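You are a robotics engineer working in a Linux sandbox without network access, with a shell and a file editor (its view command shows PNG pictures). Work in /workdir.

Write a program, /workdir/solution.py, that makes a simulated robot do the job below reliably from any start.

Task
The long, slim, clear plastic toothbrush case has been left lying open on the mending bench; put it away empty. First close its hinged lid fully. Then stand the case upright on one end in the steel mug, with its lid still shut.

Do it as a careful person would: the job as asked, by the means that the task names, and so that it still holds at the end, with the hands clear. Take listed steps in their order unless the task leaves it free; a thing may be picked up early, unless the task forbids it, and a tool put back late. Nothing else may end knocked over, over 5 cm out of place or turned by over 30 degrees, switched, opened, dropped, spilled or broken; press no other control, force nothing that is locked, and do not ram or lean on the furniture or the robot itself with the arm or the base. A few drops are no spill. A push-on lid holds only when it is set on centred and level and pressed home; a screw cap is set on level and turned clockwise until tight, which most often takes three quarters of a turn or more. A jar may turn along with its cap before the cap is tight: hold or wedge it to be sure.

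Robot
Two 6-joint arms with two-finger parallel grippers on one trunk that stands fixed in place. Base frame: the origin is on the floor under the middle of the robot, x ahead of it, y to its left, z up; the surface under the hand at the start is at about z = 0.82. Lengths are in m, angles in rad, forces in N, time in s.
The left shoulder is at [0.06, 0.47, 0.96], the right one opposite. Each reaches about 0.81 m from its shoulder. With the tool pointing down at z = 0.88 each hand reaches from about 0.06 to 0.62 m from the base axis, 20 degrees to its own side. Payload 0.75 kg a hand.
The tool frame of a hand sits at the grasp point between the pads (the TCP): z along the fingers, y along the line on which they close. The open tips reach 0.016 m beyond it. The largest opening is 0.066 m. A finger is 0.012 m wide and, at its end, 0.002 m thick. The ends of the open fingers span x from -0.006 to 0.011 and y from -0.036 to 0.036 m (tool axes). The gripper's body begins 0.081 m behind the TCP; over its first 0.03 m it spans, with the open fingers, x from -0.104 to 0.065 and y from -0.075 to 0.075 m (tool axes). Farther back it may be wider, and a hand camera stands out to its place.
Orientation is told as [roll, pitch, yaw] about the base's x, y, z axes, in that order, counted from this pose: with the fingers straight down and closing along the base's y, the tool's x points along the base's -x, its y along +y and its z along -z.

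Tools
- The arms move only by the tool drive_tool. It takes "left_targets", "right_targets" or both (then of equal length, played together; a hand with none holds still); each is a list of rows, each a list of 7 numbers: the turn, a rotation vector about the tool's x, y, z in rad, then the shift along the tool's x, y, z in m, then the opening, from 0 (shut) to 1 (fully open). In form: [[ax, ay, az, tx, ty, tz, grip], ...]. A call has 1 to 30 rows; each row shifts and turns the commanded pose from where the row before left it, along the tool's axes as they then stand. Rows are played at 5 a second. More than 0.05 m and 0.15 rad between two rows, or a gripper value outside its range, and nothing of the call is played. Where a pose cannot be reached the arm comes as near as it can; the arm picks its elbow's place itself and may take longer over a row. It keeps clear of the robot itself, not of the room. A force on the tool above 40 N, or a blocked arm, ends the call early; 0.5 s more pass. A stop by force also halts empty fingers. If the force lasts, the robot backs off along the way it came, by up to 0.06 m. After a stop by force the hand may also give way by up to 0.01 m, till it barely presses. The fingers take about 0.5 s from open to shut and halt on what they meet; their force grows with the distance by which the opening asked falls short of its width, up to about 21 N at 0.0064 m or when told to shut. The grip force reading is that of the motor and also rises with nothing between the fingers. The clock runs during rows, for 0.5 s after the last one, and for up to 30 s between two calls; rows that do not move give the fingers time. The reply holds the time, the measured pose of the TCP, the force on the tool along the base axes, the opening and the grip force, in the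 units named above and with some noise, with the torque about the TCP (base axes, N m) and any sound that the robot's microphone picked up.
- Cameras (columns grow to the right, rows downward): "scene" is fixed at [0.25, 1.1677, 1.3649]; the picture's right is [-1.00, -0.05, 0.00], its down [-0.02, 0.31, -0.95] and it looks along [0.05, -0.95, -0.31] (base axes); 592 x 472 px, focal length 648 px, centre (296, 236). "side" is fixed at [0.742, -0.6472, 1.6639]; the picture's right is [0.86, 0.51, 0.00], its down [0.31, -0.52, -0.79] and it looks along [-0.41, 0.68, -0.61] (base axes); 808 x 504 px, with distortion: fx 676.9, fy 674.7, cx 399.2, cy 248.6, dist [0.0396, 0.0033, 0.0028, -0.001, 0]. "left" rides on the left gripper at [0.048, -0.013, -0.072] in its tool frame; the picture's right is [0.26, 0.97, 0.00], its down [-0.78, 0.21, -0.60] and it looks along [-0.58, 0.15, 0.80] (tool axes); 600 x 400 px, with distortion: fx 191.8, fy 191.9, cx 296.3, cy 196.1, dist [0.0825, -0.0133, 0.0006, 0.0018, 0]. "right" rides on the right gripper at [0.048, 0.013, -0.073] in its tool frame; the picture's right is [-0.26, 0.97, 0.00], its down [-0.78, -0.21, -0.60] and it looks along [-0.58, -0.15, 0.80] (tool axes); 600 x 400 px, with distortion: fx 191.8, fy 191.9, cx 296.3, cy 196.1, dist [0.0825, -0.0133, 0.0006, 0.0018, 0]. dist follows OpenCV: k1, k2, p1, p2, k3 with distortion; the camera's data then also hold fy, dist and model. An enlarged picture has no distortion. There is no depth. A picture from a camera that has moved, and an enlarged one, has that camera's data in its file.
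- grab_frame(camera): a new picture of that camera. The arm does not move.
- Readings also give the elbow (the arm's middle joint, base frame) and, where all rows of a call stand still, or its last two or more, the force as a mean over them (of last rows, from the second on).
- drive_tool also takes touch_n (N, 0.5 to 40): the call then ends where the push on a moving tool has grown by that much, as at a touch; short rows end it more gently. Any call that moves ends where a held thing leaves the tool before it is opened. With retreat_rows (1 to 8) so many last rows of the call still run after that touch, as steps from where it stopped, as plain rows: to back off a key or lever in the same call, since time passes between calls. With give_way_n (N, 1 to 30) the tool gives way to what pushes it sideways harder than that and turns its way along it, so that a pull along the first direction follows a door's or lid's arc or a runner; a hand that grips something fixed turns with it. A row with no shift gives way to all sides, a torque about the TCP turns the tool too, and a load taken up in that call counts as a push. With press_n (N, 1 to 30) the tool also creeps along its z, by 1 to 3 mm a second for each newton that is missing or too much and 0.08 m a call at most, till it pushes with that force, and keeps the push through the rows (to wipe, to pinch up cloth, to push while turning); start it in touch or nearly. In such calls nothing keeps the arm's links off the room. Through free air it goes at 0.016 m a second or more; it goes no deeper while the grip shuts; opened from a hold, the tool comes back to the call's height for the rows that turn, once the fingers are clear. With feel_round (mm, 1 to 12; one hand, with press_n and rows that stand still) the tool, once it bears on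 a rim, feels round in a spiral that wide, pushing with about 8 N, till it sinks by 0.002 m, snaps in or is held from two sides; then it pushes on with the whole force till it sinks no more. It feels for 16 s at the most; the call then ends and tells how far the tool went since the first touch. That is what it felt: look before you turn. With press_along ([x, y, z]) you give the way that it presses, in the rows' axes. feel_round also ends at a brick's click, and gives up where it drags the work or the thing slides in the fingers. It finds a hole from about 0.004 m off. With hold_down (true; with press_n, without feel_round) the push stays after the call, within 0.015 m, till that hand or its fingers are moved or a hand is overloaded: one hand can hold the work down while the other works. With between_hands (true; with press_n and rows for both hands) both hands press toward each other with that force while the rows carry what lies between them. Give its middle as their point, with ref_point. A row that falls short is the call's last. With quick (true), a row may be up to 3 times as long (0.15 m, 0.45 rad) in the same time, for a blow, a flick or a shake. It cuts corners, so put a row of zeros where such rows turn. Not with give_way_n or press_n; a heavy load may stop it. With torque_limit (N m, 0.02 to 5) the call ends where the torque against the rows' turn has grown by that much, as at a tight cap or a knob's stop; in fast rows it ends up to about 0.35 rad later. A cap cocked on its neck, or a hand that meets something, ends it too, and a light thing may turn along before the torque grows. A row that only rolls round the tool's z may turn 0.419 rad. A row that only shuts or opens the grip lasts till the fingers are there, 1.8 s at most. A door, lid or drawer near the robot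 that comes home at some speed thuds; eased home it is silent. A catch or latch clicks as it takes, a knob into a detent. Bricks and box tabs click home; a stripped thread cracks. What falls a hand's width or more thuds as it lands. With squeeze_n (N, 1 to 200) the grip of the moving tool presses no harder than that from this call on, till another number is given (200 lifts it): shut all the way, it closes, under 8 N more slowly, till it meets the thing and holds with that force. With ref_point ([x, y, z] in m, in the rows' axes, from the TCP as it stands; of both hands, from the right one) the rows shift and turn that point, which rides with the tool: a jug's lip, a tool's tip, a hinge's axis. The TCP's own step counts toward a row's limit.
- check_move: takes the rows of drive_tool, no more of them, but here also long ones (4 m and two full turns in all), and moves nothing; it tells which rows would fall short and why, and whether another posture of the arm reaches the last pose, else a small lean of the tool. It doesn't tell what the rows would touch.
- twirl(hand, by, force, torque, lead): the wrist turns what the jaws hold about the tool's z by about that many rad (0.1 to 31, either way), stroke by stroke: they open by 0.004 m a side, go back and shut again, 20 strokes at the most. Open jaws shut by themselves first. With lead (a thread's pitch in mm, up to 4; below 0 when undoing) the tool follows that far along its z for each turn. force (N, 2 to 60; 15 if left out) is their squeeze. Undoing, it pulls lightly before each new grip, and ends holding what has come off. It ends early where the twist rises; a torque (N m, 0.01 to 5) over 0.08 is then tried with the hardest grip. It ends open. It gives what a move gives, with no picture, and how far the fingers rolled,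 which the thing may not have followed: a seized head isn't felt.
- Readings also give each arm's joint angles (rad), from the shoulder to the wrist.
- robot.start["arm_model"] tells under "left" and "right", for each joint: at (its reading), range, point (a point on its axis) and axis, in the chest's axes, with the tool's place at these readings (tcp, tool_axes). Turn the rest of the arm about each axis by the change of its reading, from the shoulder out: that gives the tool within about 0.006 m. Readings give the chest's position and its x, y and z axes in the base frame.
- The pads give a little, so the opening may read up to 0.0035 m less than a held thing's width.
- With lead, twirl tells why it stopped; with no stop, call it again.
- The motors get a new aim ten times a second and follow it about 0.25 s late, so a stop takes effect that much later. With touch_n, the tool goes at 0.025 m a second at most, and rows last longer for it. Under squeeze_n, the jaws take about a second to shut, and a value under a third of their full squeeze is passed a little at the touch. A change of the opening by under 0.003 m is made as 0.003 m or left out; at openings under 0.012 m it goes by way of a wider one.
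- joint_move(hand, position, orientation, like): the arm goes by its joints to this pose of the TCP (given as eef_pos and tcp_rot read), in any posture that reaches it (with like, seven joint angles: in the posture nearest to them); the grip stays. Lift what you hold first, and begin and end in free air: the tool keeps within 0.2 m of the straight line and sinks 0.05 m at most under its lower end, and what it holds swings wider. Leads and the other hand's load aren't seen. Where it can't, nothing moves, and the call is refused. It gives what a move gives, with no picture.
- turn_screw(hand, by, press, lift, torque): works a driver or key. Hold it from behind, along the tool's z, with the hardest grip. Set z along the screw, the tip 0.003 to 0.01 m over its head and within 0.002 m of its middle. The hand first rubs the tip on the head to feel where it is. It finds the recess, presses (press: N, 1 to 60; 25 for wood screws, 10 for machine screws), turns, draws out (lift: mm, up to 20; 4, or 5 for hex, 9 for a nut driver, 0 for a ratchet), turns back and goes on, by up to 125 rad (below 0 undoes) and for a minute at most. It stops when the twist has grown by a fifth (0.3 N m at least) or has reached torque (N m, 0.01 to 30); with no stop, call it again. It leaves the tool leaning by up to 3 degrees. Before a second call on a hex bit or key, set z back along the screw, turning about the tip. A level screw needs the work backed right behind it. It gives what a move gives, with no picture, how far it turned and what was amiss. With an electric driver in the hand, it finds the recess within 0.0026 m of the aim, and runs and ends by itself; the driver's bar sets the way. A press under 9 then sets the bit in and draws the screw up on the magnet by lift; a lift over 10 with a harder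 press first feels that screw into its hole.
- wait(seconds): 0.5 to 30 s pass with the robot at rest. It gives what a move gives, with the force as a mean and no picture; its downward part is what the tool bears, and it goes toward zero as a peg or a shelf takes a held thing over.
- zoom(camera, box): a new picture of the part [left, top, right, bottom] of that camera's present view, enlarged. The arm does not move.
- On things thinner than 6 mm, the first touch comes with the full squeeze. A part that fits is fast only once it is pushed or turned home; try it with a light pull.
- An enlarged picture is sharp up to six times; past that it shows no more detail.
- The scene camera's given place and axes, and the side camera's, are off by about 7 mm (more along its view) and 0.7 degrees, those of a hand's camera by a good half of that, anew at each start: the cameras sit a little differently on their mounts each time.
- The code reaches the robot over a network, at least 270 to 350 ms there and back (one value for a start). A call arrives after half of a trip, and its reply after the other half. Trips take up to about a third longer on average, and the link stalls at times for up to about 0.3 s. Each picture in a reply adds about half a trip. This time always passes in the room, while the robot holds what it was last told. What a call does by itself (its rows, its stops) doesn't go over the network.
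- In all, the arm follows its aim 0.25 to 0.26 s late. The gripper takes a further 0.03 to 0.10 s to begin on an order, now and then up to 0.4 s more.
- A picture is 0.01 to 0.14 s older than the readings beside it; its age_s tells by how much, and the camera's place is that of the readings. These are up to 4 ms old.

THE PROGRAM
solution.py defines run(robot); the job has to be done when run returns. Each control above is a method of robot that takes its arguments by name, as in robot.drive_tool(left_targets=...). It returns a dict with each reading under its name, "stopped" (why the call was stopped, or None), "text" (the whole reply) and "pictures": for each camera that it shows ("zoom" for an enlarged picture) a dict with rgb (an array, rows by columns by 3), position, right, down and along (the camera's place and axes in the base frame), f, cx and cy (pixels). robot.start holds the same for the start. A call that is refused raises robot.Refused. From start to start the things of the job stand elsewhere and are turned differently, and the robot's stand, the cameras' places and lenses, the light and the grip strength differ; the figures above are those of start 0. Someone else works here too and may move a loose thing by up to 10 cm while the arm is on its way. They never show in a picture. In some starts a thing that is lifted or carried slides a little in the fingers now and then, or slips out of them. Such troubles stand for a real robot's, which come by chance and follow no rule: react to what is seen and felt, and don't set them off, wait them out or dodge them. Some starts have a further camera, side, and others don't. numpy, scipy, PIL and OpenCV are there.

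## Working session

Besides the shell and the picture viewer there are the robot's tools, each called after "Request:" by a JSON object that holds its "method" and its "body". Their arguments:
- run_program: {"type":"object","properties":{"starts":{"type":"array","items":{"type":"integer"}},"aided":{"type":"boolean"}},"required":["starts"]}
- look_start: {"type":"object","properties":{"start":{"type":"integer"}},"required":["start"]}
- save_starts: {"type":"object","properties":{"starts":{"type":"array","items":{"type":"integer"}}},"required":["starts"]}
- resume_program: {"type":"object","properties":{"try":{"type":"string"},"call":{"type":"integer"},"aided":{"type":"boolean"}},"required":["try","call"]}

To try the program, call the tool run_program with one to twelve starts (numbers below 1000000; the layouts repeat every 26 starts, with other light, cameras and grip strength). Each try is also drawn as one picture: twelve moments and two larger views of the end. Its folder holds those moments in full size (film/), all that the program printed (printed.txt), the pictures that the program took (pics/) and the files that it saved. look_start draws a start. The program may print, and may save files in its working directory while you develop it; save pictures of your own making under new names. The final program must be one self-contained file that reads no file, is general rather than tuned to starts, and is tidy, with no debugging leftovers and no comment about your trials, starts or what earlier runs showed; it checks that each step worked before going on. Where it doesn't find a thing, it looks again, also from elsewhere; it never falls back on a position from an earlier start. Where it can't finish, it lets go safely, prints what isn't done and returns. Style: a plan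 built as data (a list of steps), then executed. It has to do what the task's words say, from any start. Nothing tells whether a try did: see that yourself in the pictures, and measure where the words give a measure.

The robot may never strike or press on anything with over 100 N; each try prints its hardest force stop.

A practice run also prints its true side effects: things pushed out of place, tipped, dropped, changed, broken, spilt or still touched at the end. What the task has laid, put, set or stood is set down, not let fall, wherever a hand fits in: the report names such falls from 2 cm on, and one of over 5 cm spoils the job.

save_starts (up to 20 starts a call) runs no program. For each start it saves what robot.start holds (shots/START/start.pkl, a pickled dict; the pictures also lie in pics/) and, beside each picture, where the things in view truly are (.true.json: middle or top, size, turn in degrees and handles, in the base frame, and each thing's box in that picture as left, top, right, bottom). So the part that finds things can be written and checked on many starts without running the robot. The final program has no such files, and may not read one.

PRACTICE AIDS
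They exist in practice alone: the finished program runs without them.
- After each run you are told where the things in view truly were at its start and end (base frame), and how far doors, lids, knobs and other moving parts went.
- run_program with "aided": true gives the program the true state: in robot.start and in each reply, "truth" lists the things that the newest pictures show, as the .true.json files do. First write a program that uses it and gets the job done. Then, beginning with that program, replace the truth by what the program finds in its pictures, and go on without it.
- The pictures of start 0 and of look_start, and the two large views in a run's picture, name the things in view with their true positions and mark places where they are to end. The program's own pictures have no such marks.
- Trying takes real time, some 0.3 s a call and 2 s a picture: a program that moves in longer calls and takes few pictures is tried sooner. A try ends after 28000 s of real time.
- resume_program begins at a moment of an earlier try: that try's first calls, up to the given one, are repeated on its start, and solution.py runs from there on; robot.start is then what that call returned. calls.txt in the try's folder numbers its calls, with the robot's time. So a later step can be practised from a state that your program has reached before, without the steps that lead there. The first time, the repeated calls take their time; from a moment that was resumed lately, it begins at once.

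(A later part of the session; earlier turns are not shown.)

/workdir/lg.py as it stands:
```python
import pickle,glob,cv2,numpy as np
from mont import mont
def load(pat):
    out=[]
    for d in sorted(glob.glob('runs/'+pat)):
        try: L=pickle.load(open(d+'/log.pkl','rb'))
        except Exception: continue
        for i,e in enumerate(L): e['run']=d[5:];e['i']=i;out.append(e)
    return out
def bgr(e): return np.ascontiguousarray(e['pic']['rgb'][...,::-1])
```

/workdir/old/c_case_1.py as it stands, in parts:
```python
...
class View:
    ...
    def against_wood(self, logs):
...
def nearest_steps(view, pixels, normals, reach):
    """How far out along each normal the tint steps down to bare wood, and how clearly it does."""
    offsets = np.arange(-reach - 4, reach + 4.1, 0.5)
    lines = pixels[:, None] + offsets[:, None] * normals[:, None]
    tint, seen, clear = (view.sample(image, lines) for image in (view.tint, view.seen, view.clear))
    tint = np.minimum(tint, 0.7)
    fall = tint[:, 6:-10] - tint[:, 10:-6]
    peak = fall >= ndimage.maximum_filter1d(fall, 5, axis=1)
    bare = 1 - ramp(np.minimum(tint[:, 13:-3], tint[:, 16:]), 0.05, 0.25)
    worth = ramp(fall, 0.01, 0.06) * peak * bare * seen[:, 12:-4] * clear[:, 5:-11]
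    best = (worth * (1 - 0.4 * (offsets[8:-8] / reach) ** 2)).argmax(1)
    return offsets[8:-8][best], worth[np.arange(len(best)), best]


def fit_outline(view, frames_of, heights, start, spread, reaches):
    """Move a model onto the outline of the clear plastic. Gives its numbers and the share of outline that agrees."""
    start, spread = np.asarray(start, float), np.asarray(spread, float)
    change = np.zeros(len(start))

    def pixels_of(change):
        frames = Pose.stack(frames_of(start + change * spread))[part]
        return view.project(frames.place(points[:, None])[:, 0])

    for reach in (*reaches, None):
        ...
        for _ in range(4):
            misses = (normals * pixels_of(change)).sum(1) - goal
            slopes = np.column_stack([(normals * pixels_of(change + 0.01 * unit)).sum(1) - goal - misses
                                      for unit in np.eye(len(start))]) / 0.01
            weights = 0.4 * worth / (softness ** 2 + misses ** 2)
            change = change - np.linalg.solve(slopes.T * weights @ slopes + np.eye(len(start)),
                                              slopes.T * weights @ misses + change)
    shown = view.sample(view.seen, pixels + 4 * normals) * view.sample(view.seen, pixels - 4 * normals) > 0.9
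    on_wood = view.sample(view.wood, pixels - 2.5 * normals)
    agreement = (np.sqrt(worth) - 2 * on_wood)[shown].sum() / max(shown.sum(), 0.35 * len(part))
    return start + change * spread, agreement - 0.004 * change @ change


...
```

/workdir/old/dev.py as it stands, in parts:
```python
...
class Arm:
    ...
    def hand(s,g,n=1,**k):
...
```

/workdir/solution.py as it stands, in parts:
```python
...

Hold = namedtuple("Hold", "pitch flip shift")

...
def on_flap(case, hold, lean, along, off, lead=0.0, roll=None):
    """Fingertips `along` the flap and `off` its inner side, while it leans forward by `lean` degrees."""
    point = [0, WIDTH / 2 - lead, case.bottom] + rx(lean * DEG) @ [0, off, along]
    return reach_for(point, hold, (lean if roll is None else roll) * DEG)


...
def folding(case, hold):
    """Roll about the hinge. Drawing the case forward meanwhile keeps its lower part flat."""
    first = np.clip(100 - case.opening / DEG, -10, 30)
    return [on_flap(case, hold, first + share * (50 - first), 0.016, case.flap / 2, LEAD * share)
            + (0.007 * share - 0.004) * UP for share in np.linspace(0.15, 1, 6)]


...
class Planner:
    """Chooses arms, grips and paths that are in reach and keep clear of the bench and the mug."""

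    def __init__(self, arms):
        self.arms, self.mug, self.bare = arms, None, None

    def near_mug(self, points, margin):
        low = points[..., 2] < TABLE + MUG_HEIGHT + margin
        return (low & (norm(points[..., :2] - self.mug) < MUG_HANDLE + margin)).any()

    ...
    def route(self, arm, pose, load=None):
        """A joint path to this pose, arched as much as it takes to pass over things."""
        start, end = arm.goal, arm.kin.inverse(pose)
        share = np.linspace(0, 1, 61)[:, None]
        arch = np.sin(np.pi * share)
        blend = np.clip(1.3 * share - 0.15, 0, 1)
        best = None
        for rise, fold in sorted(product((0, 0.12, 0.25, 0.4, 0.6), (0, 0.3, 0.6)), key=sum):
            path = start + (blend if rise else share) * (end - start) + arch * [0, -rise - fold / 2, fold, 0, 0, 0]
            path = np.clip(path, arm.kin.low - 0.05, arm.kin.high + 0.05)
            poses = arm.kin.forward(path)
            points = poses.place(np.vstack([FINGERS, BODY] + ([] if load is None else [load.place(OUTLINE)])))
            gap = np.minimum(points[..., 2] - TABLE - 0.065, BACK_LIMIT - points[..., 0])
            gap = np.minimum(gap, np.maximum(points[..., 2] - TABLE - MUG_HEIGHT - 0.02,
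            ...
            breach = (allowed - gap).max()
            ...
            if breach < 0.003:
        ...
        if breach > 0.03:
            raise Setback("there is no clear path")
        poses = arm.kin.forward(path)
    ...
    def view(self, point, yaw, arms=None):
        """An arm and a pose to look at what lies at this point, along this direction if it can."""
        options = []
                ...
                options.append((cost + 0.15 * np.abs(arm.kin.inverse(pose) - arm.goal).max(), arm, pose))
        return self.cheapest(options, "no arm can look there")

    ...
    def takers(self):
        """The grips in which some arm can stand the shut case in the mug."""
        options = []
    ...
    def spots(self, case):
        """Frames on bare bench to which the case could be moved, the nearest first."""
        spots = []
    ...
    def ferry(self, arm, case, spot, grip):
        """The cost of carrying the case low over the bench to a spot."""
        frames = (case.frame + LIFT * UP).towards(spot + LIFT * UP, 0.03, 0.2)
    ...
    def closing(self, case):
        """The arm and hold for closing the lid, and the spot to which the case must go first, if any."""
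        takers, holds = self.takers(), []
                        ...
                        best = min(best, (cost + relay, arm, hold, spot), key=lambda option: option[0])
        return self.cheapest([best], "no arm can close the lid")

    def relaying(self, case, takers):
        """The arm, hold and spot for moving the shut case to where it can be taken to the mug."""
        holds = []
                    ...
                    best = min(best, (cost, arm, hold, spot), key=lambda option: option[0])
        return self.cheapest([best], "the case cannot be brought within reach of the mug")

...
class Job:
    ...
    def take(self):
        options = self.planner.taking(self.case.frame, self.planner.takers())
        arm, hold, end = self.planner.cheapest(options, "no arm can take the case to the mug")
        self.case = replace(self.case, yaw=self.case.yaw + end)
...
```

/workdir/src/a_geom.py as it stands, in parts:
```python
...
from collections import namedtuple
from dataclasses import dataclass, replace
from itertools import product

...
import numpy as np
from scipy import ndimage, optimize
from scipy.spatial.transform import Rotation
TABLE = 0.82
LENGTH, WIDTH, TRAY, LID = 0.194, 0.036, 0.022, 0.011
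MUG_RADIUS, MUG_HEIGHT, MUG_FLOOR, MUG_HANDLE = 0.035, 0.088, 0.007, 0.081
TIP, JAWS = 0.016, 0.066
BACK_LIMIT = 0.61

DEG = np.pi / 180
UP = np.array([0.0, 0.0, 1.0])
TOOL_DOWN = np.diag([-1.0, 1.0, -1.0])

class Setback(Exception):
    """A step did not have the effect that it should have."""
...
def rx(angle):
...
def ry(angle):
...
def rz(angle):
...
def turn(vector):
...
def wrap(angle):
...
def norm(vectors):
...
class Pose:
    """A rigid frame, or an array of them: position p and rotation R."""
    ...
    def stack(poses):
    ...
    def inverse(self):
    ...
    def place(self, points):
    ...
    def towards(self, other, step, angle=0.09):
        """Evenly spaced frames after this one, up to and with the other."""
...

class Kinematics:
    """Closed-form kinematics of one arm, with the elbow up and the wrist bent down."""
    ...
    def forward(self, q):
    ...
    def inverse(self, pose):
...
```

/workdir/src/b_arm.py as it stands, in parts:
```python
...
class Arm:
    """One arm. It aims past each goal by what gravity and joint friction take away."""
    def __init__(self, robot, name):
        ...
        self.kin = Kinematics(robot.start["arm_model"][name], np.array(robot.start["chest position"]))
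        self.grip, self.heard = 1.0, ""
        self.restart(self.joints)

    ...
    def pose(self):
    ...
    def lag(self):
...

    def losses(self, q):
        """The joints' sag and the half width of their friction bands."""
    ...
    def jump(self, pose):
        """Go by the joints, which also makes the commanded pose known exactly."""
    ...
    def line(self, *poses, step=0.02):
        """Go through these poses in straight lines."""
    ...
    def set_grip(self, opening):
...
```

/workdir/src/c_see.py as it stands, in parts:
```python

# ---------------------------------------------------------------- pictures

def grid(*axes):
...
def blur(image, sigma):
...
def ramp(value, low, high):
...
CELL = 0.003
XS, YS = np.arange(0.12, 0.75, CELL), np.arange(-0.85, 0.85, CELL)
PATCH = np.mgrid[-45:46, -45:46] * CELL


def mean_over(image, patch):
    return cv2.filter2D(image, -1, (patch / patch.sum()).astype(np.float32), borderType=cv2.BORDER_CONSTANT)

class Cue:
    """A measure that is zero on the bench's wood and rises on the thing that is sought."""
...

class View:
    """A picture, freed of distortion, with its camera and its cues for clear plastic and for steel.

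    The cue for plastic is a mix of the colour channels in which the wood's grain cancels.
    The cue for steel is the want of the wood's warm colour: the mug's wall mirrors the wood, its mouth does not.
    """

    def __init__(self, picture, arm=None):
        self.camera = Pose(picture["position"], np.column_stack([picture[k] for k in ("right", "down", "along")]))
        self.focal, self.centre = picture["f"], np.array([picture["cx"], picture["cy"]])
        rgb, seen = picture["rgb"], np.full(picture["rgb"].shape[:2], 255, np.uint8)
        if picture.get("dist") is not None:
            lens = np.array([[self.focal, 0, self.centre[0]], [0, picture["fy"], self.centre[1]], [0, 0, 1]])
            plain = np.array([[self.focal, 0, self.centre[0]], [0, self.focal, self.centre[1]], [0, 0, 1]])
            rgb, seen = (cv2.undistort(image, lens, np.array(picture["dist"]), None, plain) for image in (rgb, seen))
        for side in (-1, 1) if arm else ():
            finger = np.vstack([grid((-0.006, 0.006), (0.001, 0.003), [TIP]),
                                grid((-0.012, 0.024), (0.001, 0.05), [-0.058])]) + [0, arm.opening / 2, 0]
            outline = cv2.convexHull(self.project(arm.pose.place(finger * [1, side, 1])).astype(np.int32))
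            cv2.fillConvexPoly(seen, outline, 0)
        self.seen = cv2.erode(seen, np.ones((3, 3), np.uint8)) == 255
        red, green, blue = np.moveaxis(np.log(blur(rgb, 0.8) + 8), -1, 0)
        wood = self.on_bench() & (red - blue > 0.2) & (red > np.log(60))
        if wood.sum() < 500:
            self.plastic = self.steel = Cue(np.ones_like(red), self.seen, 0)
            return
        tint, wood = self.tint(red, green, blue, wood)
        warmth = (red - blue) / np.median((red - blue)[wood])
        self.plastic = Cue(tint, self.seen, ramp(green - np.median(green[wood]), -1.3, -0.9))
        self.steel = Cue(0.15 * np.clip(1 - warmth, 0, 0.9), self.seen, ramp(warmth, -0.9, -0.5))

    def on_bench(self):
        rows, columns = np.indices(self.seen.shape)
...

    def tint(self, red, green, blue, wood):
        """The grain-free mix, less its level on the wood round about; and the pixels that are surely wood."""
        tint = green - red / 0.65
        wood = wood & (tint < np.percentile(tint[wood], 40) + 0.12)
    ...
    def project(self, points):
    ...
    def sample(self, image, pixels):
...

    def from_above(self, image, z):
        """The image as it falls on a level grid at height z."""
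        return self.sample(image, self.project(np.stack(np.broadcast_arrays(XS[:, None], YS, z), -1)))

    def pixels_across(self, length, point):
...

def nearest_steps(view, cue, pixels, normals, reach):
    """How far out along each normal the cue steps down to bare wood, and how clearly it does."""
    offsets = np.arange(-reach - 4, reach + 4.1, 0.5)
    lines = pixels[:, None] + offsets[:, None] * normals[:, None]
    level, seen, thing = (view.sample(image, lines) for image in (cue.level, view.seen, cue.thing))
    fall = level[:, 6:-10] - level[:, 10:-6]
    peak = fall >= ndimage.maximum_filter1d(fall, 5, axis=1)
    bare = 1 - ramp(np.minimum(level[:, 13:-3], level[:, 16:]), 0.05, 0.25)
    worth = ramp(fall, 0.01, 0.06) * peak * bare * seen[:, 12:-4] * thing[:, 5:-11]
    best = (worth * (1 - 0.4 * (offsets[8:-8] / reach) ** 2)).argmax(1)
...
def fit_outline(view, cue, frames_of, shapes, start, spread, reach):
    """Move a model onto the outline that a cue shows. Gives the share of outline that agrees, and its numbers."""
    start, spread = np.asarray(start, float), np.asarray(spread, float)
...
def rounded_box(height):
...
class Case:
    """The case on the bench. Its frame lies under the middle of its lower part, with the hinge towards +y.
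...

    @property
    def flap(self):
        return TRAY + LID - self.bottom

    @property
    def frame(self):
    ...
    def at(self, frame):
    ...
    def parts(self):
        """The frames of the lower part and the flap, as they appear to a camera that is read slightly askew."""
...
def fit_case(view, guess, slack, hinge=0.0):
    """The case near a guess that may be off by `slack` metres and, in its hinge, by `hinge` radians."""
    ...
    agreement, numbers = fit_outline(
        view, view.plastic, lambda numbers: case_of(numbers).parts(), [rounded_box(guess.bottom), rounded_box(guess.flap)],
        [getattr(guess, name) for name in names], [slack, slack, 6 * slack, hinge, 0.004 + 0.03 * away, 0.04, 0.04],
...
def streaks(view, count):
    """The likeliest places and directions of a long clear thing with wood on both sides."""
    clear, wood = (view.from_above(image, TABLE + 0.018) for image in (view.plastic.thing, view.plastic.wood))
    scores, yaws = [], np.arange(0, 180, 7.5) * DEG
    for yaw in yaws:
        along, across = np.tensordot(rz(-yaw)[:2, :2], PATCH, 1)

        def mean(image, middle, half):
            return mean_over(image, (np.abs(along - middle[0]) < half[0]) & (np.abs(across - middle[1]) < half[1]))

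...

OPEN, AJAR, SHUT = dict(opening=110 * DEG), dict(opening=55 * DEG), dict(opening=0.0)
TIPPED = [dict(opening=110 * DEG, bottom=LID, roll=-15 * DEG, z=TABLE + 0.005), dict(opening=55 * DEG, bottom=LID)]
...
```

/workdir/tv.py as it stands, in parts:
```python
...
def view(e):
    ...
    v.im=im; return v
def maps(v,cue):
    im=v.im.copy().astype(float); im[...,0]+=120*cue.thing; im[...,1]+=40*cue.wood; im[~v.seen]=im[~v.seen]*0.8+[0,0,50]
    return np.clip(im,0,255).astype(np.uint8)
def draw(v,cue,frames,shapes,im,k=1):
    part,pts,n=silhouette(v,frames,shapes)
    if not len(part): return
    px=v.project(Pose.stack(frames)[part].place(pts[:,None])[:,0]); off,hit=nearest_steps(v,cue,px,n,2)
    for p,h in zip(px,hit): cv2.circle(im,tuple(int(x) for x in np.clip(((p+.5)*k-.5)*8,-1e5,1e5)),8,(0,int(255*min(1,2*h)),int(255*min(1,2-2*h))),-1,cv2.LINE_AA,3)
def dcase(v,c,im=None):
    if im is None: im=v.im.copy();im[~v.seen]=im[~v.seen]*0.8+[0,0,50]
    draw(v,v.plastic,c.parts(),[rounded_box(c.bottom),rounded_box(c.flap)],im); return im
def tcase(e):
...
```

```bash
cd /workdir; cat tplan.py; cat last.sh; python - <<'E'
import re
s=open('src/c_see.py').read()
a=s.index('class Cue:'); b=s.index('    def on_bench')
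s=s[:a]+'''class View:
    """A picture, freed of distortion, with its camera and what each pixel says about the wood.

    Its tint is a mix of the colour channels in which the wood's grain cancels,
    so that clear plastic stands out as a step above the bench's level.
    """

    def __init__(self, picture, arm=None):
        self.camera, self.arm = camera_of(picture), arm
        self.focal, self.centre = picture["f"], np.array([picture["cx"], picture["cy"]])
        rgb, seen = picture["rgb"], np.full(picture["rgb"].shape[:2], 255, np.uint8)
        if picture.get("dist") is not None:
            lens = np.array([[self.focal, 0, self.centre[0]], [0, picture["fy"], self.centre[1]], [0, 0, 1]])
            plain = np.array([[self.focal, 0, self.centre[0]], [0, self.focal, self.centre[1]], [0, 0, 1]])
            rgb, seen = (cv2.undistort(image, lens, np.array(picture["dist"]), None, plain) for image in (rgb, seen))
        for side in (-1, 1) if arm else ():
            finger = np.vstack([grid((-0.006, 0.006), (0.001, 0.003), [TIP]),
                                grid((-0.012, 0.024), (0.001, 0.05), [-0.058])]) + [0, arm.opening / 2, 0]
            outline = cv2.convexHull(self.project(arm.pose.place(finger * [1, side, 1])).astype(np.int32))
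            cv2.fillConvexPoly(seen, outline, 0)
        self.seen = cv2.erode(seen, np.ones((3, 3), np.uint8)) == 255
        self.logs = red, green, blue = np.moveaxis(np.log(blur(rgb, 0.8) + 8), -1, 0)
        tint, sure = self.against_wood(self.on_bench() & (red - blue > 0.2) & (red > np.log(60)))
        light, warmth = (np.median(image[sure]) if sure.any() else 9.0 for image in (green, red - blue))
        self.tint = np.float32(np.minimum(tint, 0.7))
        self.wood = np.float32((1 - ramp(tint, 0.04, 0.09)) * self.seen)
        self.clear = np.float32(ramp(tint, 0.04, 0.09) * ramp(green - light, -1.3, -0.9) * self.seen)
        self.bare = self.wood * (red - blue > 0.55 * warmth)
        self.litter = self.seen & (np.maximum(green, blue) - red > 0.35)

'''+s[b:]
s=s.replace('''def mean_over(''','''def camera_of(picture):
    return Pose(picture["position"], np.column_stack([picture[axis] for axis in ("right", "down", "along")]))


def convolve(image, kernel):
    return cv2.filter2D(np.float32(image), -1, np.float32(kernel), borderType=cv2.BORDER_CONSTANT)


def mean_over(''')
s=re.sub(r'def mean_over\(image, patch\):\n.*\n\n\n','',s)
s=s.replace('''    def tint(self, red, green, blue, wood):
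        """The grain-free mix, less its level on the wood round about; and the pixels that are surely wood."""
        tint''','''    def against_wood(self, wood):
        """The grain-free mix, less its level on the wood round about; and the pixels that are surely wood."""
        red, green, blue = self.logs
        if wood.sum() < 500:
            return np.ones_like(red), np.zeros_like(wood)
        tint''')
s=s.replace('''    def from_above(self, image, z):
        """The image as it falls on a level grid at height z."""
        return self.sample(image, self.project(np.stack(np.broadcast_arrays(XS[:, None], YS, z), -1)))
''','''    def from_above(self, images, z, xs=XS, ys=YS):
        """The images as they fall on a level grid at height z."""
        pixels = self.project(np.stack(np.broadcast_arrays(xs[:, None], ys, z), -1))
        return [self.sample(image, pixels) for image in images]
''')
s=s.replace('view, cue, ','view, ').replace('''    level, seen, thing = (view.sample(image, lines) for image in (cue.level, view.seen, cue.thing))
    fall = level[:, 6:-10] - level[:, 10:-6]''','''    tint, seen, clear = (view.sample(image, lines) for image in (view.tint, view.seen, view.clear))
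    fall = tint[:, 6:-10] - tint[:, 10:-6]''').replace('level[:, 13:-3], level[:, 16:]','tint[:, 13:-3], tint[:, 16:]').replace('thing[:, 5:-11]','clear[:, 5:-11]')
s=s.replace('the cue steps','the tint steps').replace('the outline that a cue shows','the outline of the clear plastic').replace('cue.wood','view.wood').replace('view, view.plastic, ','view, ')
s=s.replace('''    clear, wood = (view.from_above(image, TABLE + 0.018) for image in (view.plastic.thing, view.plastic.wood))''','''    clear, wood = view.from_above([view.clear, view.wood], TABLE + 0.018)''')
s=s.replace('''            return mean_over(image, (np.abs(along - middle[0]) < half[0]) & (np.abs(across - middle[1]) < half[1]))''','''            patch = (np.abs(along - middle[0]) < half[0]) & (np.abs(across - middle[1]) < half[1])
            return convolve(image, patch / patch.sum())''')
s=s.replace('PATCH = np.mgrid[-45:46, -45:46] * CELL\n','').replace('np.tensordot(rz(-yaw)[:2, :2], PATCH, 1)','np.tensordot(rz(-yaw)[:2, :2], np.mgrid[-45:46, -45:46] * CELL, 1)')
a=s.index('OPEN, AJAR, SHUT')
s=s[:a]+'''POSTURES = [Case(0, 0, 0, 110 * DEG), Case(0, 0, 0, 55 * DEG), Case(0, 0, 0, 0.0),
            Case(0, 0, 0, 110 * DEG, LID, TABLE + 0.005, -15 * DEG), Case(0, 0, 0, 55 * DEG, LID)]


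def find_case(view, expected, count=1):
    """The case that agrees best with a picture, in the expected posture unless another is clearly better."""
    fits, places = [(-1.0, expected)], streaks(view, count)
    for postures, surprise in (([expected], 0.0), (POSTURES, 0.17)):
        for (x, y, yaw), posture, end in product(places, postures, (0, np.pi)):
            guess = replace(posture, x=x, y=y, yaw=yaw + end)
            middle = np.mean([part.p for part in guess.parts()], 0)
            guess = replace(guess, x=2 * x - middle[0], y=2 * y - middle[1])
            agreement, case = fit_case(view, guess, 0.02, min(posture.opening, 12 * DEG))
            turned = np.cos(case.yaw - expected.yaw) < 0 and expected.opening < FOLDED
            fits.append((agreement - surprise - 0.1 * turned, case))
        if max(fit[0] for fit in fits) > 0.75:
            break
    return max(fits, key=lambda fit: fit[0])


def fit_held(view, tool, grip):
    """Where the tool really is in the frame of the shut case that it holds, if it was thought to be at `grip`."""

    def slid(numbers):
        return Pose(grip.p + numbers[:3], turn(numbers[3:]) @ grip.R)

    agreement, numbers = max(
        (fit_outline(view, lambda numbers: [tool @ slid(numbers).inverse()], [rounded_box(TRAY + LID)],
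                     [0, 0, 0, 0, swing, 0], [0.012, 0.002, 0.005, 0.03, 0.1, 0.03], 25)
         for swing in (0, -0.15, 0.15, -0.3, 0.3)), key=lambda fit: fit[0])
    return agreement, slid(numbers)


def bare_bench(views, case):
    """A test of whether points lie on bare wood, the place of the case included."""
    bare, litter = np.max([view.from_above([view.bare, view.litter], TABLE) for view in views], 0) > 0.5
    cells = case.frame.inverse().place(np.stack(np.broadcast_arrays(XS[:, None], YS, case.z), -1))
    bare |= (np.abs(cells[..., 0]) < LENGTH / 2 + 0.03) & (np.abs(cells[..., 1]) < 0.06) & (XS[:, None] > 0.3)
    free = ndimage.binary_closing(bare, iterations=2) & ~ndimage.binary_dilation(litter, iterations=5)

    def share(points):
        cells = (points[..., :2].reshape(-1, 2) - [XS[0], YS[0]]) / CELL
        return ndimage.map_coordinates(free, cells.T, float, order=0).mean()

    return share


# ---------------------------------------------------------------- the mug

RIM = TABLE + MUG_HEIGHT


def rims(view, z, xs=XS, ys=YS):
    """For each cell of a level grid, how well the edges round it line up to the mug's rim."""
    cell = xs[1] - xs[0]
    seen, *colours = view.from_above([view.seen, *view.logs], z, xs, ys)
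    seen = cv2.erode(seen, np.ones((5, 5))) > 0.9
    slopes = [np.gradient(blur(colour, max(0.5, 0.0007 / cell))) for colour in colours]
    edges = np.mean([(along + 1j * across) ** 2 for along, across in slopes], 0)
    edges *= seen / (np.abs(edges) + (33 * cell) ** 2)
    steps = np.arange(-int(0.04 / cell), int(0.04 / cell) + 1) * cell
    offsets = steps[:, None] + 1j * steps
    ring = np.exp(-0.5 * ((np.abs(offsets) - MUG_RADIUS + 0.001) / max(0.0012, 0.6 * cell)) ** 2)
    ring /= ring.sum()
    radial = ring * np.exp(2j * np.angle(offsets))
    return (convolve(edges.real, radial.real) + convolve(edges.imag, radial.imag)) / np.maximum(convolve(seen, ring), 0.7)


def find_mug(views):
    """Where most cameras see a rim, and by how much that place leads the next."""
    votes = sum(blur(ndimage.maximum_filter(ramp(rims(view, RIM), 0.25, 0.7), 13 if view.arm else 9), 2) for view in views)
    votes *= ((XS > 0.25) & (XS < 0.62))[:, None]
    i, j = np.unravel_index(votes.argmax(), votes.shape)
    return votes[i, j] - votes[np.hypot(XS[:, None] - XS[i], YS - YS[j]) > 0.06].max(), np.array([XS[i], YS[j], RIM])


def fit_rim(view, guess, slack):
    """The middle of the rim, within `slack` metres of a guess, and how clearly it shows."""
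    xs, ys = (middle + np.arange(-slack - 0.04, slack + 0.04, 0.001) for middle in guess[:2])
    fits = []
    for z in RIM + np.arange(-0.016, 0.017, 0.004):
        score = rims(view, z, xs, ys)[40:-40, 40:-40]
        i, j = np.unravel_index(score.argmax(), score.shape)
        fits.append((score[i, j] - 200 * (z - RIM) ** 2, np.array([xs[40 + i], ys[40 + j], z])))
    return max(fits, key=lambda fit: fit[0])
'''
open('src/c_see.py','w').write(s)
s=open('src/a_geom.py').read()
s=s.replace('ndimage, optimize','ndimage').replace('''DEG = np.pi / 180
''','''DEG = np.pi / 180
FOLDED, LAID = 68 * DEG, 22 * DEG
''')
open('src/a_geom.py','w').write(s)
s=open('tv.py').read()
s=s.replace('def maps(v,cue)','def maps(v)').replace('cue.thing','v.clear').replace('cue.wood','v.wood').replace('draw(v,cue,','draw(v,').replace('(v,cue,px','(v,px').replace('v,v.plastic,','v,')
open('tv.py','w').write(s)
E
```

```text
import json,glob,pickle,time,sys
exec(''.join(open('src/'+f).read() for f in('a_geom.py','b_arm.py','c_case.py','d_plan.py')))
np.set_printoptions(precision=3,suppress=True)
def truth(s):
    T={}
    for f in glob.glob(f'shots/{s}/pics/*.true.json'):
        for t in json.load(open(f))['things']: T[t['name']]=t
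    return T
class Rb: pass
for s in range(26):
    T=truth(s);r=Rb();r.start=pickle.load(open(f'shots/{s}/start.pkl','rb'))
    arms=[Arm(r,h) for h in('left','right')];P=Planner(arms)
    c,m=T['toothbrush travel case'],T['steel mug']
    P.mug=np.array(m['centre'][:2])+0.023*rz(m['yaw']*DEG)[:2,0]
    b=T.get('toothbrush',{'centre':[.42,-.3]})['centre']
    P.bare=lambda X:X[:,0].min()>0.28 and X[:,0].max()<0.54 and not((abs(X[:,0]-b[0])<0.03)&(abs(X[:,1]-b[1])<0.11)).any()
    case=Case(*c['centre'][:2],c['yaw']*DEG,110*DEG)
    t=time.time();o='%d case %.2f %.2f %d mug %s '%(s,case.x,case.y,c['yaw'],P.mug)
    try:
        va,vp=P.view(case.frame.p+[0,0,0.02],case.yaw);o+='view %s | '%va.name[0]
        arm,hold,spot=P.closing(case)
        o+='close %s p%d f%d s%.2f '%(arm.name[0],round(hold.pitch/DEG),hold.flip>0,hold.shift)
        if spot: 
            case=replace(case,x=spot.p[0],y=spot.p[1],yaw=np.arctan2(spot.R[1,0],spot.R[0,0]));o+='-> %.2f %.2f %d '%(case.x,case.y,case.yaw/DEG)
        f=case.frame@Pose([0,-LEAD,0]);case=replace(case,x=f.p[0],y=f.p[1],opening=0)
        tk=P.takers()
        try: arm,hold,end=P.cheapest(P.taking(case.frame,tk),'')
        except Setback:
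            arm,hold,spot=P.relaying(case,tk);case=replace(case,x=spot.p[0],y=spot.p[1],yaw=np.arctan2(spot.R[1,0],spot.R[0,0]));o+='RELAY %s-> %.2f %.2f %d '%(arm.name[0],case.x,case.y,case.yaw/DEG)
            arm,hold,end=P.cheapest(P.taking(case.frame,tk),'')
        g=gripping(hold)[1];cost,hd=P.heading(arm,g)
        o+='| take %s p%d s%.3f cost %.2f '%(arm.name[0],round(hold.pitch/DEG),hold.shift,cost)
        arm.goal=arm.kin.inverse(case.frame@Pose(R=rz(end))@g+0.04*UP)
        path=P.route(arm,standing(P.mug,hd,g)[0],g.inverse());p=arm.kin.forward(path).p
        o+='rows %d zmax %.2f xmin %.2f q %s'%(len(path),p[:,2].max(),p[:,0].min(),path[-1][3:])
    except Setback as e: o+='FAIL '+str(e)
    print(o,'%.1fs'%(time.time()-t))
d=$(ls -d runs/* | tail -1); python3 -c "
from mont import mont
import glob
f=sorted(glob.glob('$d/pics/*zoom.png'))
mont(f[:6],'v/a.png',3,0.7,[x[-12:] for x in f])
"
```

```bash
cd /workdir; cp src/d_plan.py old/d_plan_1.py; cp src/e_job.py old/e_job_1.py; cp src/x_dev.py old/x_dev_1.py
cat > src/d_plan.py <<'E'


# ---------------------------------------------------------------- motions, told in the frame of the case

Hold = namedtuple("Hold", "pitch flip shift")
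HOLDS = [Hold(pitch * DEG, flip, shift) for pitch, flip, shift in product(range(-40, 41, 10), (0, np.pi), (0, -0.04, 0.04))]
LEAD, LIFT, HOVER, PRONGS = 0.015, 0.03, 0.035, 0.010


def reach_for(point, hold, roll=0.0):
    """The pose that brings the fingertips to a point."""
    R = rx(roll * DEG) @ ry(hold.pitch) @ rz(hold.flip) @ TOOL_DOWN
    return Pose(np.add(point, [hold.shift, 0, 0]) - TIP * R[:, 2], R)


def backed(pose, distance):
    return pose + -distance * pose.R[:, 2]


def on_flap(case, hold, lean, along, off, lead=0.0, roll=None):
    """Fingertips `along` the flap and `off` its inner side, while it leans forward by `lean` degrees."""
    point = [0, WIDTH / 2 - lead, case.bottom] + rx(lean * DEG) @ [0, off, along]
    return reach_for(point, hold, lean if roll is None else roll)


def lean_of(case):
    return 90 - (case.opening - case.roll * (case.roll < -8 * DEG)) / DEG


def pinching(case, hold):
    """Down from above the standing flap until the fingers are astride it."""
    roll = np.clip(lean_of(case) + 10, -10, 30)
    astride = on_flap(case, hold, (lean_of(case) + roll) / 2, 0.016, case.flap / 2, roll=roll)
    return [backed(astride, distance) for distance in (0.055, 0.027, 0.013, 0)]


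def folding(case, hold):
    """Roll about the hinge. Drawing the case forward meanwhile keeps its lower part flat."""
    first = np.clip(lean_of(case) + 10, -10, 30)
    return [on_flap(case, hold, first + share * (50 - first), 0.016, case.flap / 2, LEAD * share)
            + (0.007 * share - 0.004) * UP for share in np.linspace(0.15, 1, 6)]


def leaving(case, hold):
    """Out from the half-shut flap, and above the case."""
    return [on_flap(case, hold, 48, 0.05, case.flap / 2 + 0.0035, roll=50), reach_for([0, -0.005, 0.09], hold, 30)]


def sweeping(case, hold):
    """With the back of the shut fingers, from behind the flap and along its arc until it is nearly down."""
    first = lean_of(case)
    return [leaving(case, hold)[1], on_flap(case, hold, first - 10, 0.04, case.flap + 0.022, roll=50),
            on_flap(case, hold, first, 0.024, case.flap + 0.018, roll=50)] + [
        on_flap(case, hold, first + share * (86 - first), 0.024, case.flap + 0.003, 0.006 * share, 50 - 20 * share)
        for share in np.linspace(0, 1, 6)]


def pressing(case, hold, along):
    """Down to the flap's free edge with both fingertips, and along its arc until it lies flat."""
    first = min(lean_of(case), 85)
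    return [reach_for([0, -0.005, 0.075], hold, 8), on_flap(case, hold, first, along, case.flap + 0.01, roll=8)] + [
        on_flap(case, hold, lean, along, case.flap, roll=8) for lean in (first, 90)]


def gripping(case, hold):
    """Down from above the shut case until the fingers are astride it."""
    return [backed(reach_for([0, 0, 0.009], hold), distance) for distance in (0.07, 0.04, 0.02, 0)]


def viewing(R, point):
    """With the tool turned like this, the pose from which the camera sees all of a case at this point."""
    return Pose(point - R @ [-0.04, 0, 0.11], R)


def upright(rim, heading, height, aside=0.0, short=0.0):
    """The case's frame with its +x end down, this high over the rim; it may stand aside or short of the mug."""
    R = rz(heading) @ ry(np.pi / 2)
    return Pose(rim + height * UP - R @ [LENGTH / 2, -aside, (TRAY + LID) / 2 - short], R)


def sighting(arm, rim, heading):
    """The upright frame from which the mug shows in the gap between the fingers."""
    return upright(rim, heading, HOVER, -0.03 * np.sign(arm.kin.shoulder[1]), -0.015)


# ---------------------------------------------------------------- planning

FINGERS = np.array([[x, side * y, z] for side in (-1, 1) for x in (-0.01, 0.01)
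                    for y, z in ((0.036, TIP), (0.05, -0.015), (0.065, -0.045))])
BODY = np.vstack([grid((-0.03, 0, 0.03), np.linspace(-0.075, 0.075, 5), (-0.081, -0.12)),
                  grid((-0.104, -0.07, 0.065), (-0.03, 0, 0.03), (-0.081, -0.12)),
                  grid((-0.04, 0.04), (-0.04, 0.04), (-0.16, -0.22))])
OUTLINE = grid(np.linspace(-LENGTH / 2, LENGTH / 2, 9), (-WIDTH / 2, WIDTH / 2), (0, TRAY + LID))
FOOTPRINT = grid(np.linspace(-0.105, 0.105, 22), np.linspace(-0.036, 0.036, 8), [0])


def cheapest(options, complaint):
    options = [option for option in options if np.isfinite(option[0])]
    if not options:
        raise Setback(complaint)
    return min(options, key=lambda option: option[0])[1:]


class Planner:
    """Chooses arms, grips and paths that are in reach and keep clear of the bench and the mug."""

    def __init__(self, arms):
        self.arms, self.rim, self.bare = arms, None, None

    def near_mug(self, points, margin):
        return ((points[..., 2] < RIM + margin) & (norm(points[..., :2] - self.rim[:2]) < MUG_HANDLE + margin)).any()

    def clear(self, poses, margin=0.01):
        body = poses.place(BODY)
        return (body[..., 2].min() > TABLE + 0.015 and body[..., 0].max() < BACK_LIMIT
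                and not self.near_mug(body, margin) and not self.near_mug(poses.place(FINGERS), margin / 2))

    def effort(self, arm, poses, spare=0.008):
        strain = arm.kin.strain(poses, spare)
        return strain if np.isfinite(strain) and self.clear(poses) else np.inf

    @staticmethod
    def travel(arm, pose):
        return np.abs(arm.kin.inverse(pose) - arm.goal).max()

    def route(self, arm, pose, load=None):
        """A joint path to this pose, arched as much as it takes to pass over things."""
        start, end = arm.goal, arm.kin.inverse(pose)
        share = np.linspace(0, 1, 61)[:, None]
        arch = np.sin(np.pi * share)
        blend = np.clip(1.3 * share - 0.15, 0, 1)
        best = None
        for rise, fold in sorted(product((0, 0.12, 0.25, 0.4, 0.6), (0, 0.3, 0.6)), key=sum):
            path = start + (blend if rise else share) * (end - start) + arch * [0, -rise - fold / 2, fold, 0, 0, 0]
            path = np.clip(path, arm.kin.low - 0.05, arm.kin.high + 0.05)
            poses = arm.kin.forward(path)
            points = poses.place(np.vstack([FINGERS, BODY] + ([] if load is None else [load.place(OUTLINE)])))
            gap = np.minimum(points[..., 2] - TABLE - 0.065, BACK_LIMIT - points[..., 0])
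            gap = np.minimum(gap, np.maximum(points[..., 2] - RIM - 0.02,
                                             norm(points[..., :2] - self.rim[:2]) - MUG_HANDLE - 0.02)).min(1)
            allowed = np.minimum(0, np.minimum(gap[0] + 0.3 * share[:, 0], gap[-1] + 0.3 * (1 - share[:, 0])))
            breach = (allowed - gap).max()
            if best is None or breach < best[0]:
                best = breach, path
            if breach < 0.003:
                break
        breach, path = best
        if breach > 0.03:
            raise Setback("there is no clear path")
        poses = arm.kin.forward(path)
        swing = Rotation.from_matrix(poses.R[1:] @ np.swapaxes(poses.R[:-1], 1, 2)).magnitude()
        rows = np.r_[0, np.cumsum(np.maximum(norm(np.diff(poses.p, axis=0)) / 0.03, swing / 0.11) + 1e-6)]
        marks = np.linspace(0, rows[-1], int(rows[-1]) + 2)[1:]
        return np.column_stack([np.interp(marks, rows, joint) for joint in path.T])

    def view(self, point, yaw):
        """An arm and a pose to look at what lies at this point, along this direction if it can."""
        options = []
        for arm, twist, pitch, roll in product(self.arms, range(0, 360, 30), (-40, -25, -10, 5), (-30, -15, 0, 15, 30)):
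            pose = viewing(rz(yaw + twist * DEG) @ rx(roll * DEG) @ ry(pitch * DEG) @ TOOL_DOWN, point)
            cost = self.effort(arm, pose) + 3 * abs(np.sin(twist * DEG)) + abs(roll) / 30 + abs(pitch + 10) / 60
            if np.isfinite(cost):
                options.append((cost + 0.15 * self.travel(arm, pose), arm, pose))
        return cheapest(options, "no arm can look there")

    def holds(self, case, motion, spare=0.008):
        """The costs of making a motion with each arm in each hold, the cheapest first."""
        options = []
        for arm, hold in product(self.arms, HOLDS):
            poses = case.frame @ Pose.stack(motion(case, hold))
            cost = self.effort(arm, poses, spare) + (hold.pitch / DEG / 25) ** 2 + 10 * abs(hold.shift)
            if np.isfinite(cost):
                options.append((cost + 0.15 * self.travel(arm, poses[0]), arm, hold))
        return sorted(options, key=lambda option: option[0])

    def headings(self, arm, grip, spare):
        """The costs of the ways to face the mug with the case held in this grip."""
        outward = self.rim - arm.kin.shoulder
        options = []
        for heading in np.arctan2(outward[1], outward[0]) + np.pi + np.arange(-70, 71, 10) * DEG:
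            over, down = (upright(self.rim, heading, height) @ grip for height in (HOVER, -MUG_DEPTH - 0.01))
            poses = Pose.stack([sighting(arm, self.rim, heading) @ grip, over, down, backed(down, 0.08)])
            options.append((self.effort(arm, poses, spare), heading))
        return options

    def backdrops(self, arm, heading, grip):
        """Poses near the mug in which the camera sees the held case's end against bare wood, the best first."""
        options = []
        for aside, short in grid((-0.14, -0.1, -0.05, 0, 0.05, 0.1, 0.14), (0, 0.05, 0.1, 0.15)):
            frame = upright(self.rim, heading, HOVER, aside, short)
            behind = frame.place(grid([0], np.linspace(-0.04, 0.04, 7), np.linspace(-0.06, 0.03, 7)))
            if norm(behind[:, :2] - self.rim[:2]).min() > 0.055:
                cost = self.effort(arm, frame @ grip, 0.004) + 10 * (1 - self.bare(behind)) + 5 * np.hypot(aside, short)
                options.append((cost, frame @ grip))
        return [pose for cost, pose in sorted(options, key=lambda option: option[0]) if np.isfinite(cost)]

    def takers(self):
        """The grips in which some arm can stand the shut case in the mug."""
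        options = []
        for arm, pitch, shift in product(self.arms, (10, 20, 30, 40), (-0.022, -0.03)):
            hold = Hold(-pitch * DEG, 0.0, shift)
            poses = gripping(None, hold)
            cost = min(self.headings(arm, poses[-1], 0.012))[0] + abs(pitch - 30) / 25 + (shift > -0.025) * 0.3
            if np.isfinite(cost):
                options.append((cost, arm, hold, Pose.stack([*poses, poses[-1] + 0.04 * UP])))
        return options

    def taking(self, frame, takers):
        return [(cost + self.effort(arm, frame @ Pose(R=rz(end)) @ poses), arm, hold, end)
                for (cost, arm, hold, poses), end in product(takers, (0, np.pi))]

    def spots(self, case):
        """Frames on bare bench to which the case could be moved, the nearest first."""
        spots = []
        for x, y in grid(np.arange(0.33, 0.56, 0.03), case.y + np.arange(-0.36, 0.37, 0.04)):
            for swing in np.arange(-165, 166, 15) * DEG:
                spots.append((4 * np.hypot(x - case.x, y - case.y) + 0.5 * abs(swing), x, y, swing))
        for cost, x, y, swing in sorted(spots):
            frame = Pose([x, y, case.z], rz(case.yaw + swing))
            room = frame.place(FOOTPRINT)
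            if not self.near_mug(room, 0.02) and self.bare(room) > 0.985:
                yield 1.5 + cost, frame

    def ferry(self, arm, case, spot, grip):
        """The cost of carrying the case low over the bench to a spot."""
        frames = (case.frame + LIFT * UP).towards(spot + LIFT * UP, 0.03, 0.2)
        if self.near_mug(frames.place(OUTLINE * [1, 2, 1]), -0.01):
            return np.inf
        return self.effort(arm, frames @ grip, 0.004)

    def closing(self, case):
        """The arm and hold for closing the lid, and the spot to which the case must go first, if any."""
        takers, holds, half = self.takers(), [], replace(case, opening=55 * DEG, roll=0.0)
        for cost, arm, hold in self.holds(case, pinching):
            later = [pose + [0, -LEAD, 0] for pose in leaving(half, hold) + sweeping(half, hold)]
            holds.append((cost, arm, hold, pinching(case, hold)[-1], Pose.stack(folding(case, hold) + later)))
        best = (np.inf,)
        for detour, spot in chain([(0, None)], self.spots(case)):
            if not holds or detour + holds[0][0] > best[0]:
                break
            frame, relay = spot or case.frame, None
            for cost, arm, hold, grip, poses in holds:
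                if cost + detour < best[0]:
                    cost += detour + self.effort(arm, frame @ poses)
                    if cost < best[0] and spot:
                        cost += self.ferry(arm, case, spot, grip)
                    if cost < best[0]:
                        if relay is None:
                            shut = frame @ Pose([0, -LEAD, 0])
                            relay = min([3.0] + [option[0] for option in self.taking(shut, takers)])
                        best = min(best, (cost + relay, arm, hold, spot), key=lambda option: option[0])
        return cheapest([best], "no arm can close the lid")

    def relaying(self, case, takers):
        """The arm, hold and spot for moving the shut case to where it can be taken to the mug."""
        holds, best = self.holds(case, gripping), (np.inf,)
        for detour, spot in self.spots(case) if holds and takers else []:
            if detour + holds[0][0] > best[0]:
                break
            detour += min(option[0] for option in self.taking(spot, takers))
            for cost, arm, hold in holds:
                if cost + detour < best[0]:
                    cost += detour + self.ferry(arm, case, spot, gripping(case, hold)[-1])
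                    best = min(best, (cost, arm, hold, spot), key=lambda option: option[0])
        return cheapest([best], "the case cannot be brought within reach of the mug")
E
cat > src/e_job.py <<'E'


# ---------------------------------------------------------------- the job

def outlook(arm, aside=0.3, yaw=30, tilt=33):
    """A pose high over the bench's front edge. The first of them is also where the arm waits."""
    side = np.sign(arm.kin.shoulder[1])
    return Pose([0.21, aside * side, 1.14], rz(-yaw * DEG * side) @ ry(-tilt * DEG) @ TOOL_DOWN)


OUTLOOKS = [(0.45, 0, 33), (0.1, 0, 25), (0.55, -20, 20), (0.25, 0, 45)]


class Job:
    """What is known of the case and the mug, and the steps of the work."""

    def __init__(self, robot):
        self.robot = robot
        self.arms = [Arm(robot, name) for name in ("left", "right")]
        self.planner = Planner(self.arms)
        self.arm = self.hold = self.grip = self.heading = None
        self.case, self.latched = POSTURES[0], False
        self.dead_ends, self.doubts, self.presses = [], 0, 0

    # moving and looking

    def go(self, arm, pose, load=None):
        if self.arm not in (None, arm):
            self.park()
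        self.arm = arm
        arm.follow(self.planner.route(arm, pose, load))

    def park(self):
        if self.arm:
            self.arm.grip = 0.0
            self.go(self.arm, outlook(self.arm))
        self.arm = None

    def look(self, camera):
        arm = next((arm for arm in self.arms if arm.name == camera), None)
        return View(self.robot.grab_frame(camera=camera)["pictures"][camera], arm)

    def look_closely(self, point):
        """An enlarged view of a point from the working hand."""
        arm = self.arm
        picture = self.robot.start["pictures"][arm.name]
        local = (point - (arm.pose @ arm.mount).p) @ (arm.pose @ arm.mount).R
        half, size = np.array([120, 80]), np.array(picture["rgb"].shape[1::-1])
        middle = np.clip([picture["cx"], picture["cy"]] + picture["f"] * local[:2] / local[2], half, size - half)
        box = np.r_[middle - half, middle + half].astype(int).tolist()
        return View(self.robot.zoom(camera=arm.name, box=box)["pictures"]["zoom"], arm)

    def track(self, hinge):
        """Bring the place of the case up to date from the working hand's view."""
        agreement, case = fit_case(self.look(self.arm.name), self.case, 0.014, hinge * DEG)
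        if agreement < 0.5 - 0.1 * self.doubts:
            self.doubts += 1
            raise Setback("the case is not where it was")
        self.case = replace(case, opening=max(case.opening, 0.0))

    def approach(self, arm, motion, hinge=0):
        """Make a motion with open fingers, looking at each of its poses and making up for what is seen."""
        arm.grip = 1.0
        self.go(arm, self.case.frame @ motion()[0])
        for stage in range(len(motion())):
            for again in range(3):
                if stage or again:
                    arm.line(self.case.frame @ motion()[stage], step=0.012)
                self.track(hinge)
                miss = (self.case.frame @ motion()[stage]).inverse() @ arm.pose
                if abs(miss.p[1]) < 0.007 and norm(miss.p) < 0.014:
                    break
        arm.line(self.case.frame @ motion()[-1], step=0.006)

    def sink(self, depths):
        """Lower the hand by these depths in turn. Gives the depth at which it touched, if it did."""
        arm, top = self.arm, self.arm.target
        for depth in depths:
            arm.line(top + -depth * UP, step=0.006)
            if arm.lag[2] > 0.005:
                touched = depth - arm.lag[2]
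                arm.line(top + (-touched - 0.0015) * UP)
                return touched
        return None

    def squeeze(self, *widths):
        self.arm.set_grip(0)
        if min(abs(self.arm.opening + 0.0015 - width) for width in widths) > 0.004:
            raise Setback("the fingers did not close on the case")

    def ferry(self, spot, grip):
        arm, lift = self.arm, LIFT * UP
        arm.line(arm.target + lift, spot @ grip + lift)
        self.case = self.case.at(spot)
        self.sink(LIFT + np.array([-0.006, 0.001]))

    def let_go(self):
        """Set down what is held, open the fingers a little and draw them back."""
        arm = self.arm
        if arm and self.grip and arm.opening > 0.025:
            self.go(arm, self.case.frame @ self.grip + LIFT * UP, self.grip.inverse())
            self.sink(np.arange(0.01, LIFT + 0.012, 0.006))
        self.grip = None
        if arm and arm.pose.p[2] < RIM + 0.1:
            arm.set_grip(min(arm.opening + 0.016, JAWS))
            arm.line(backed(arm.target, 0.03), backed(arm.target, 0.05) + 0.02 * UP)

    # the steps

    def unfold_arms(self):
        for arm in sorted(self.arms, key=lambda arm: norm(arm.pose.p - outlook(arm).p)):
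            arm.jump(outlook(arm))
            arm.set_grip(0)

    def survey(self):
        """Find the case and the mug with all cameras, and from further places if need be."""
        self.park()
        views, fits = [self.look(camera) for camera in self.robot.start["pictures"]], []
        for place, arm in [*product(OUTLOOKS, self.arms), (None, None)]:
            fits += [find_case(view, self.case, 2) for view in views[len(fits):]]
            agreement, case = max(fits, key=lambda fit: fit[0] - sum(norm(fit[1].frame.p - end) < 0.04
                                                                      for end in self.dead_ends))
            lead, rim = find_mug(views)
            if arm is None or agreement > 0.65 and lead > 0.6:
                break
            arm.line(outlook(arm, *place), step=0.04)
            views.append(self.look(arm.name))
            arm.line(outlook(arm), step=0.04)
        if lead < 0.2:
            raise Setback("the mug is nowhere to be seen")
        self.planner.rim = rim
        if agreement < 0.3:
            raise Setback("the case is nowhere to be seen")
        self.case = replace(self.case, x=case.x, y=case.y, yaw=case.yaw)
        self.planner.bare = bare_bench([view for view in views if view.arm], case)

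    def locate(self):
        """Look the case over from near by."""
        for _ in range(3):
            arm, pose = self.planner.view(self.case.frame.p + 0.02 * UP, self.case.yaw)
            arm.grip = 1.0
            self.go(arm, pose)
            agreement, case = find_case(self.look(arm.name), self.case, 2)
            if agreement < 0.4:
                self.dead_ends.append(self.case.frame.p)
                raise Setback("the case is not where it was")
            moved = norm(case.frame.p - self.case.frame.p)
            if self.latched and (case.opening < 40 * DEG or agreement < 0.65):
                case = replace(POSTURES[2], x=case.x, y=case.y, yaw=case.yaw)
            self.case = case
            if moved < 0.04:
                break
        self.latched = self.latched and not self.case.opening

    def fold(self):
        """Pinch the standing flap and fold it well past the upright."""
        arm, hold, spot = self.planner.closing(self.case)
        self.approach(arm, lambda: pinching(self.case, hold), hinge=4)
        self.squeeze(self.case.flap)
        astride = pinching(self.case, hold)[-1]
        self.case = self.case.at(Pose((arm.pose @ astride.inverse()).p, self.case.frame.R))
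        if spot:
            self.ferry(spot, astride)
        arm.line(*(self.case.frame @ pose for pose in folding(self.case, hold)), step=0.006)
        self.case = replace(self.case.at(self.case.frame @ Pose([0, -LEAD, 0])), opening=55 * DEG, roll=0.0)
        arm.set_grip(self.case.flap + 0.015)
        out, above = (self.case.frame @ pose for pose in leaving(self.case, hold))
        arm.line(out, step=0.01)
        arm.grip = 1.0
        arm.line(above, step=0.01)
        self.track(15)
        if self.case.opening > FOLDED:
            raise Setback("the lid did not stay folded")

    def sweep(self):
        """Stroke the flap down on to its catch."""
        arm, hold = cheapest(self.planner.holds(self.case, sweeping, 0.004), "no arm can reach the lid")
        self.approach(arm, lambda: sweeping(self.case, hold)[:1], hinge=8)
        arm.set_grip(0)
        poses = [self.case.frame @ pose for pose in sweeping(self.case, hold)]
        arm.line(*poses[1:3], step=0.012)
        arm.line(*poses[3:], step=0.004)
        self.case = replace(self.case.at(self.case.frame @ Pose([0, -0.006, 0])), opening=8 * DEG)
        arm.line(arm.target + 0.02 * UP, self.case.frame @ pressing(self.case, hold, 0)[0])
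        arm.set_grip(JAWS)
        self.track(8)
        if self.case.opening > LAID:
            raise Setback("the lid did not stay down")

    def press(self):
        """Press the flap's free edge, ever harder, until the catch clicks."""
        along = (0.026, 0.029, 0.023)[self.presses % 3]

        def motion(case, hold):
            return pressing(case, hold, along)

        arm, hold = cheapest(self.planner.holds(self.case, motion, 0.004), "no arm can reach the lid")
        self.approach(arm, lambda: motion(self.case, hold)[:2], hinge=2)
        arm.set_grip(PRONGS)
        arm.heard, self.presses = "", self.presses + 1
        arm.line(*(self.case.frame @ pose for pose in motion(self.case, hold)[2:]), step=0.004)
        flat, depth = arm.target, 0.0
        while "click" not in arm.heard and arm.force[2] < 34 and depth < min(0.045, arm.lag[2] + 0.012):
            depth += np.clip((36 - arm.force[2]) / 2500, 0.002, 0.006)
            arm.line(flat + -depth * UP, step=0.003)
        self.latched = "click" in arm.heard
        arm.line(flat + 0.002 * UP, backed(flat, 0.03), step=0.012)
        if not self.latched:
            raise Setback("the catch did not click")
        self.case = replace(self.case, opening=0.0, bottom=TRAY)

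    def clasp(self, arm, hold):
        self.approach(arm, lambda: gripping(self.case, hold))
        self.squeeze(WIDTH, TRAY + LID)
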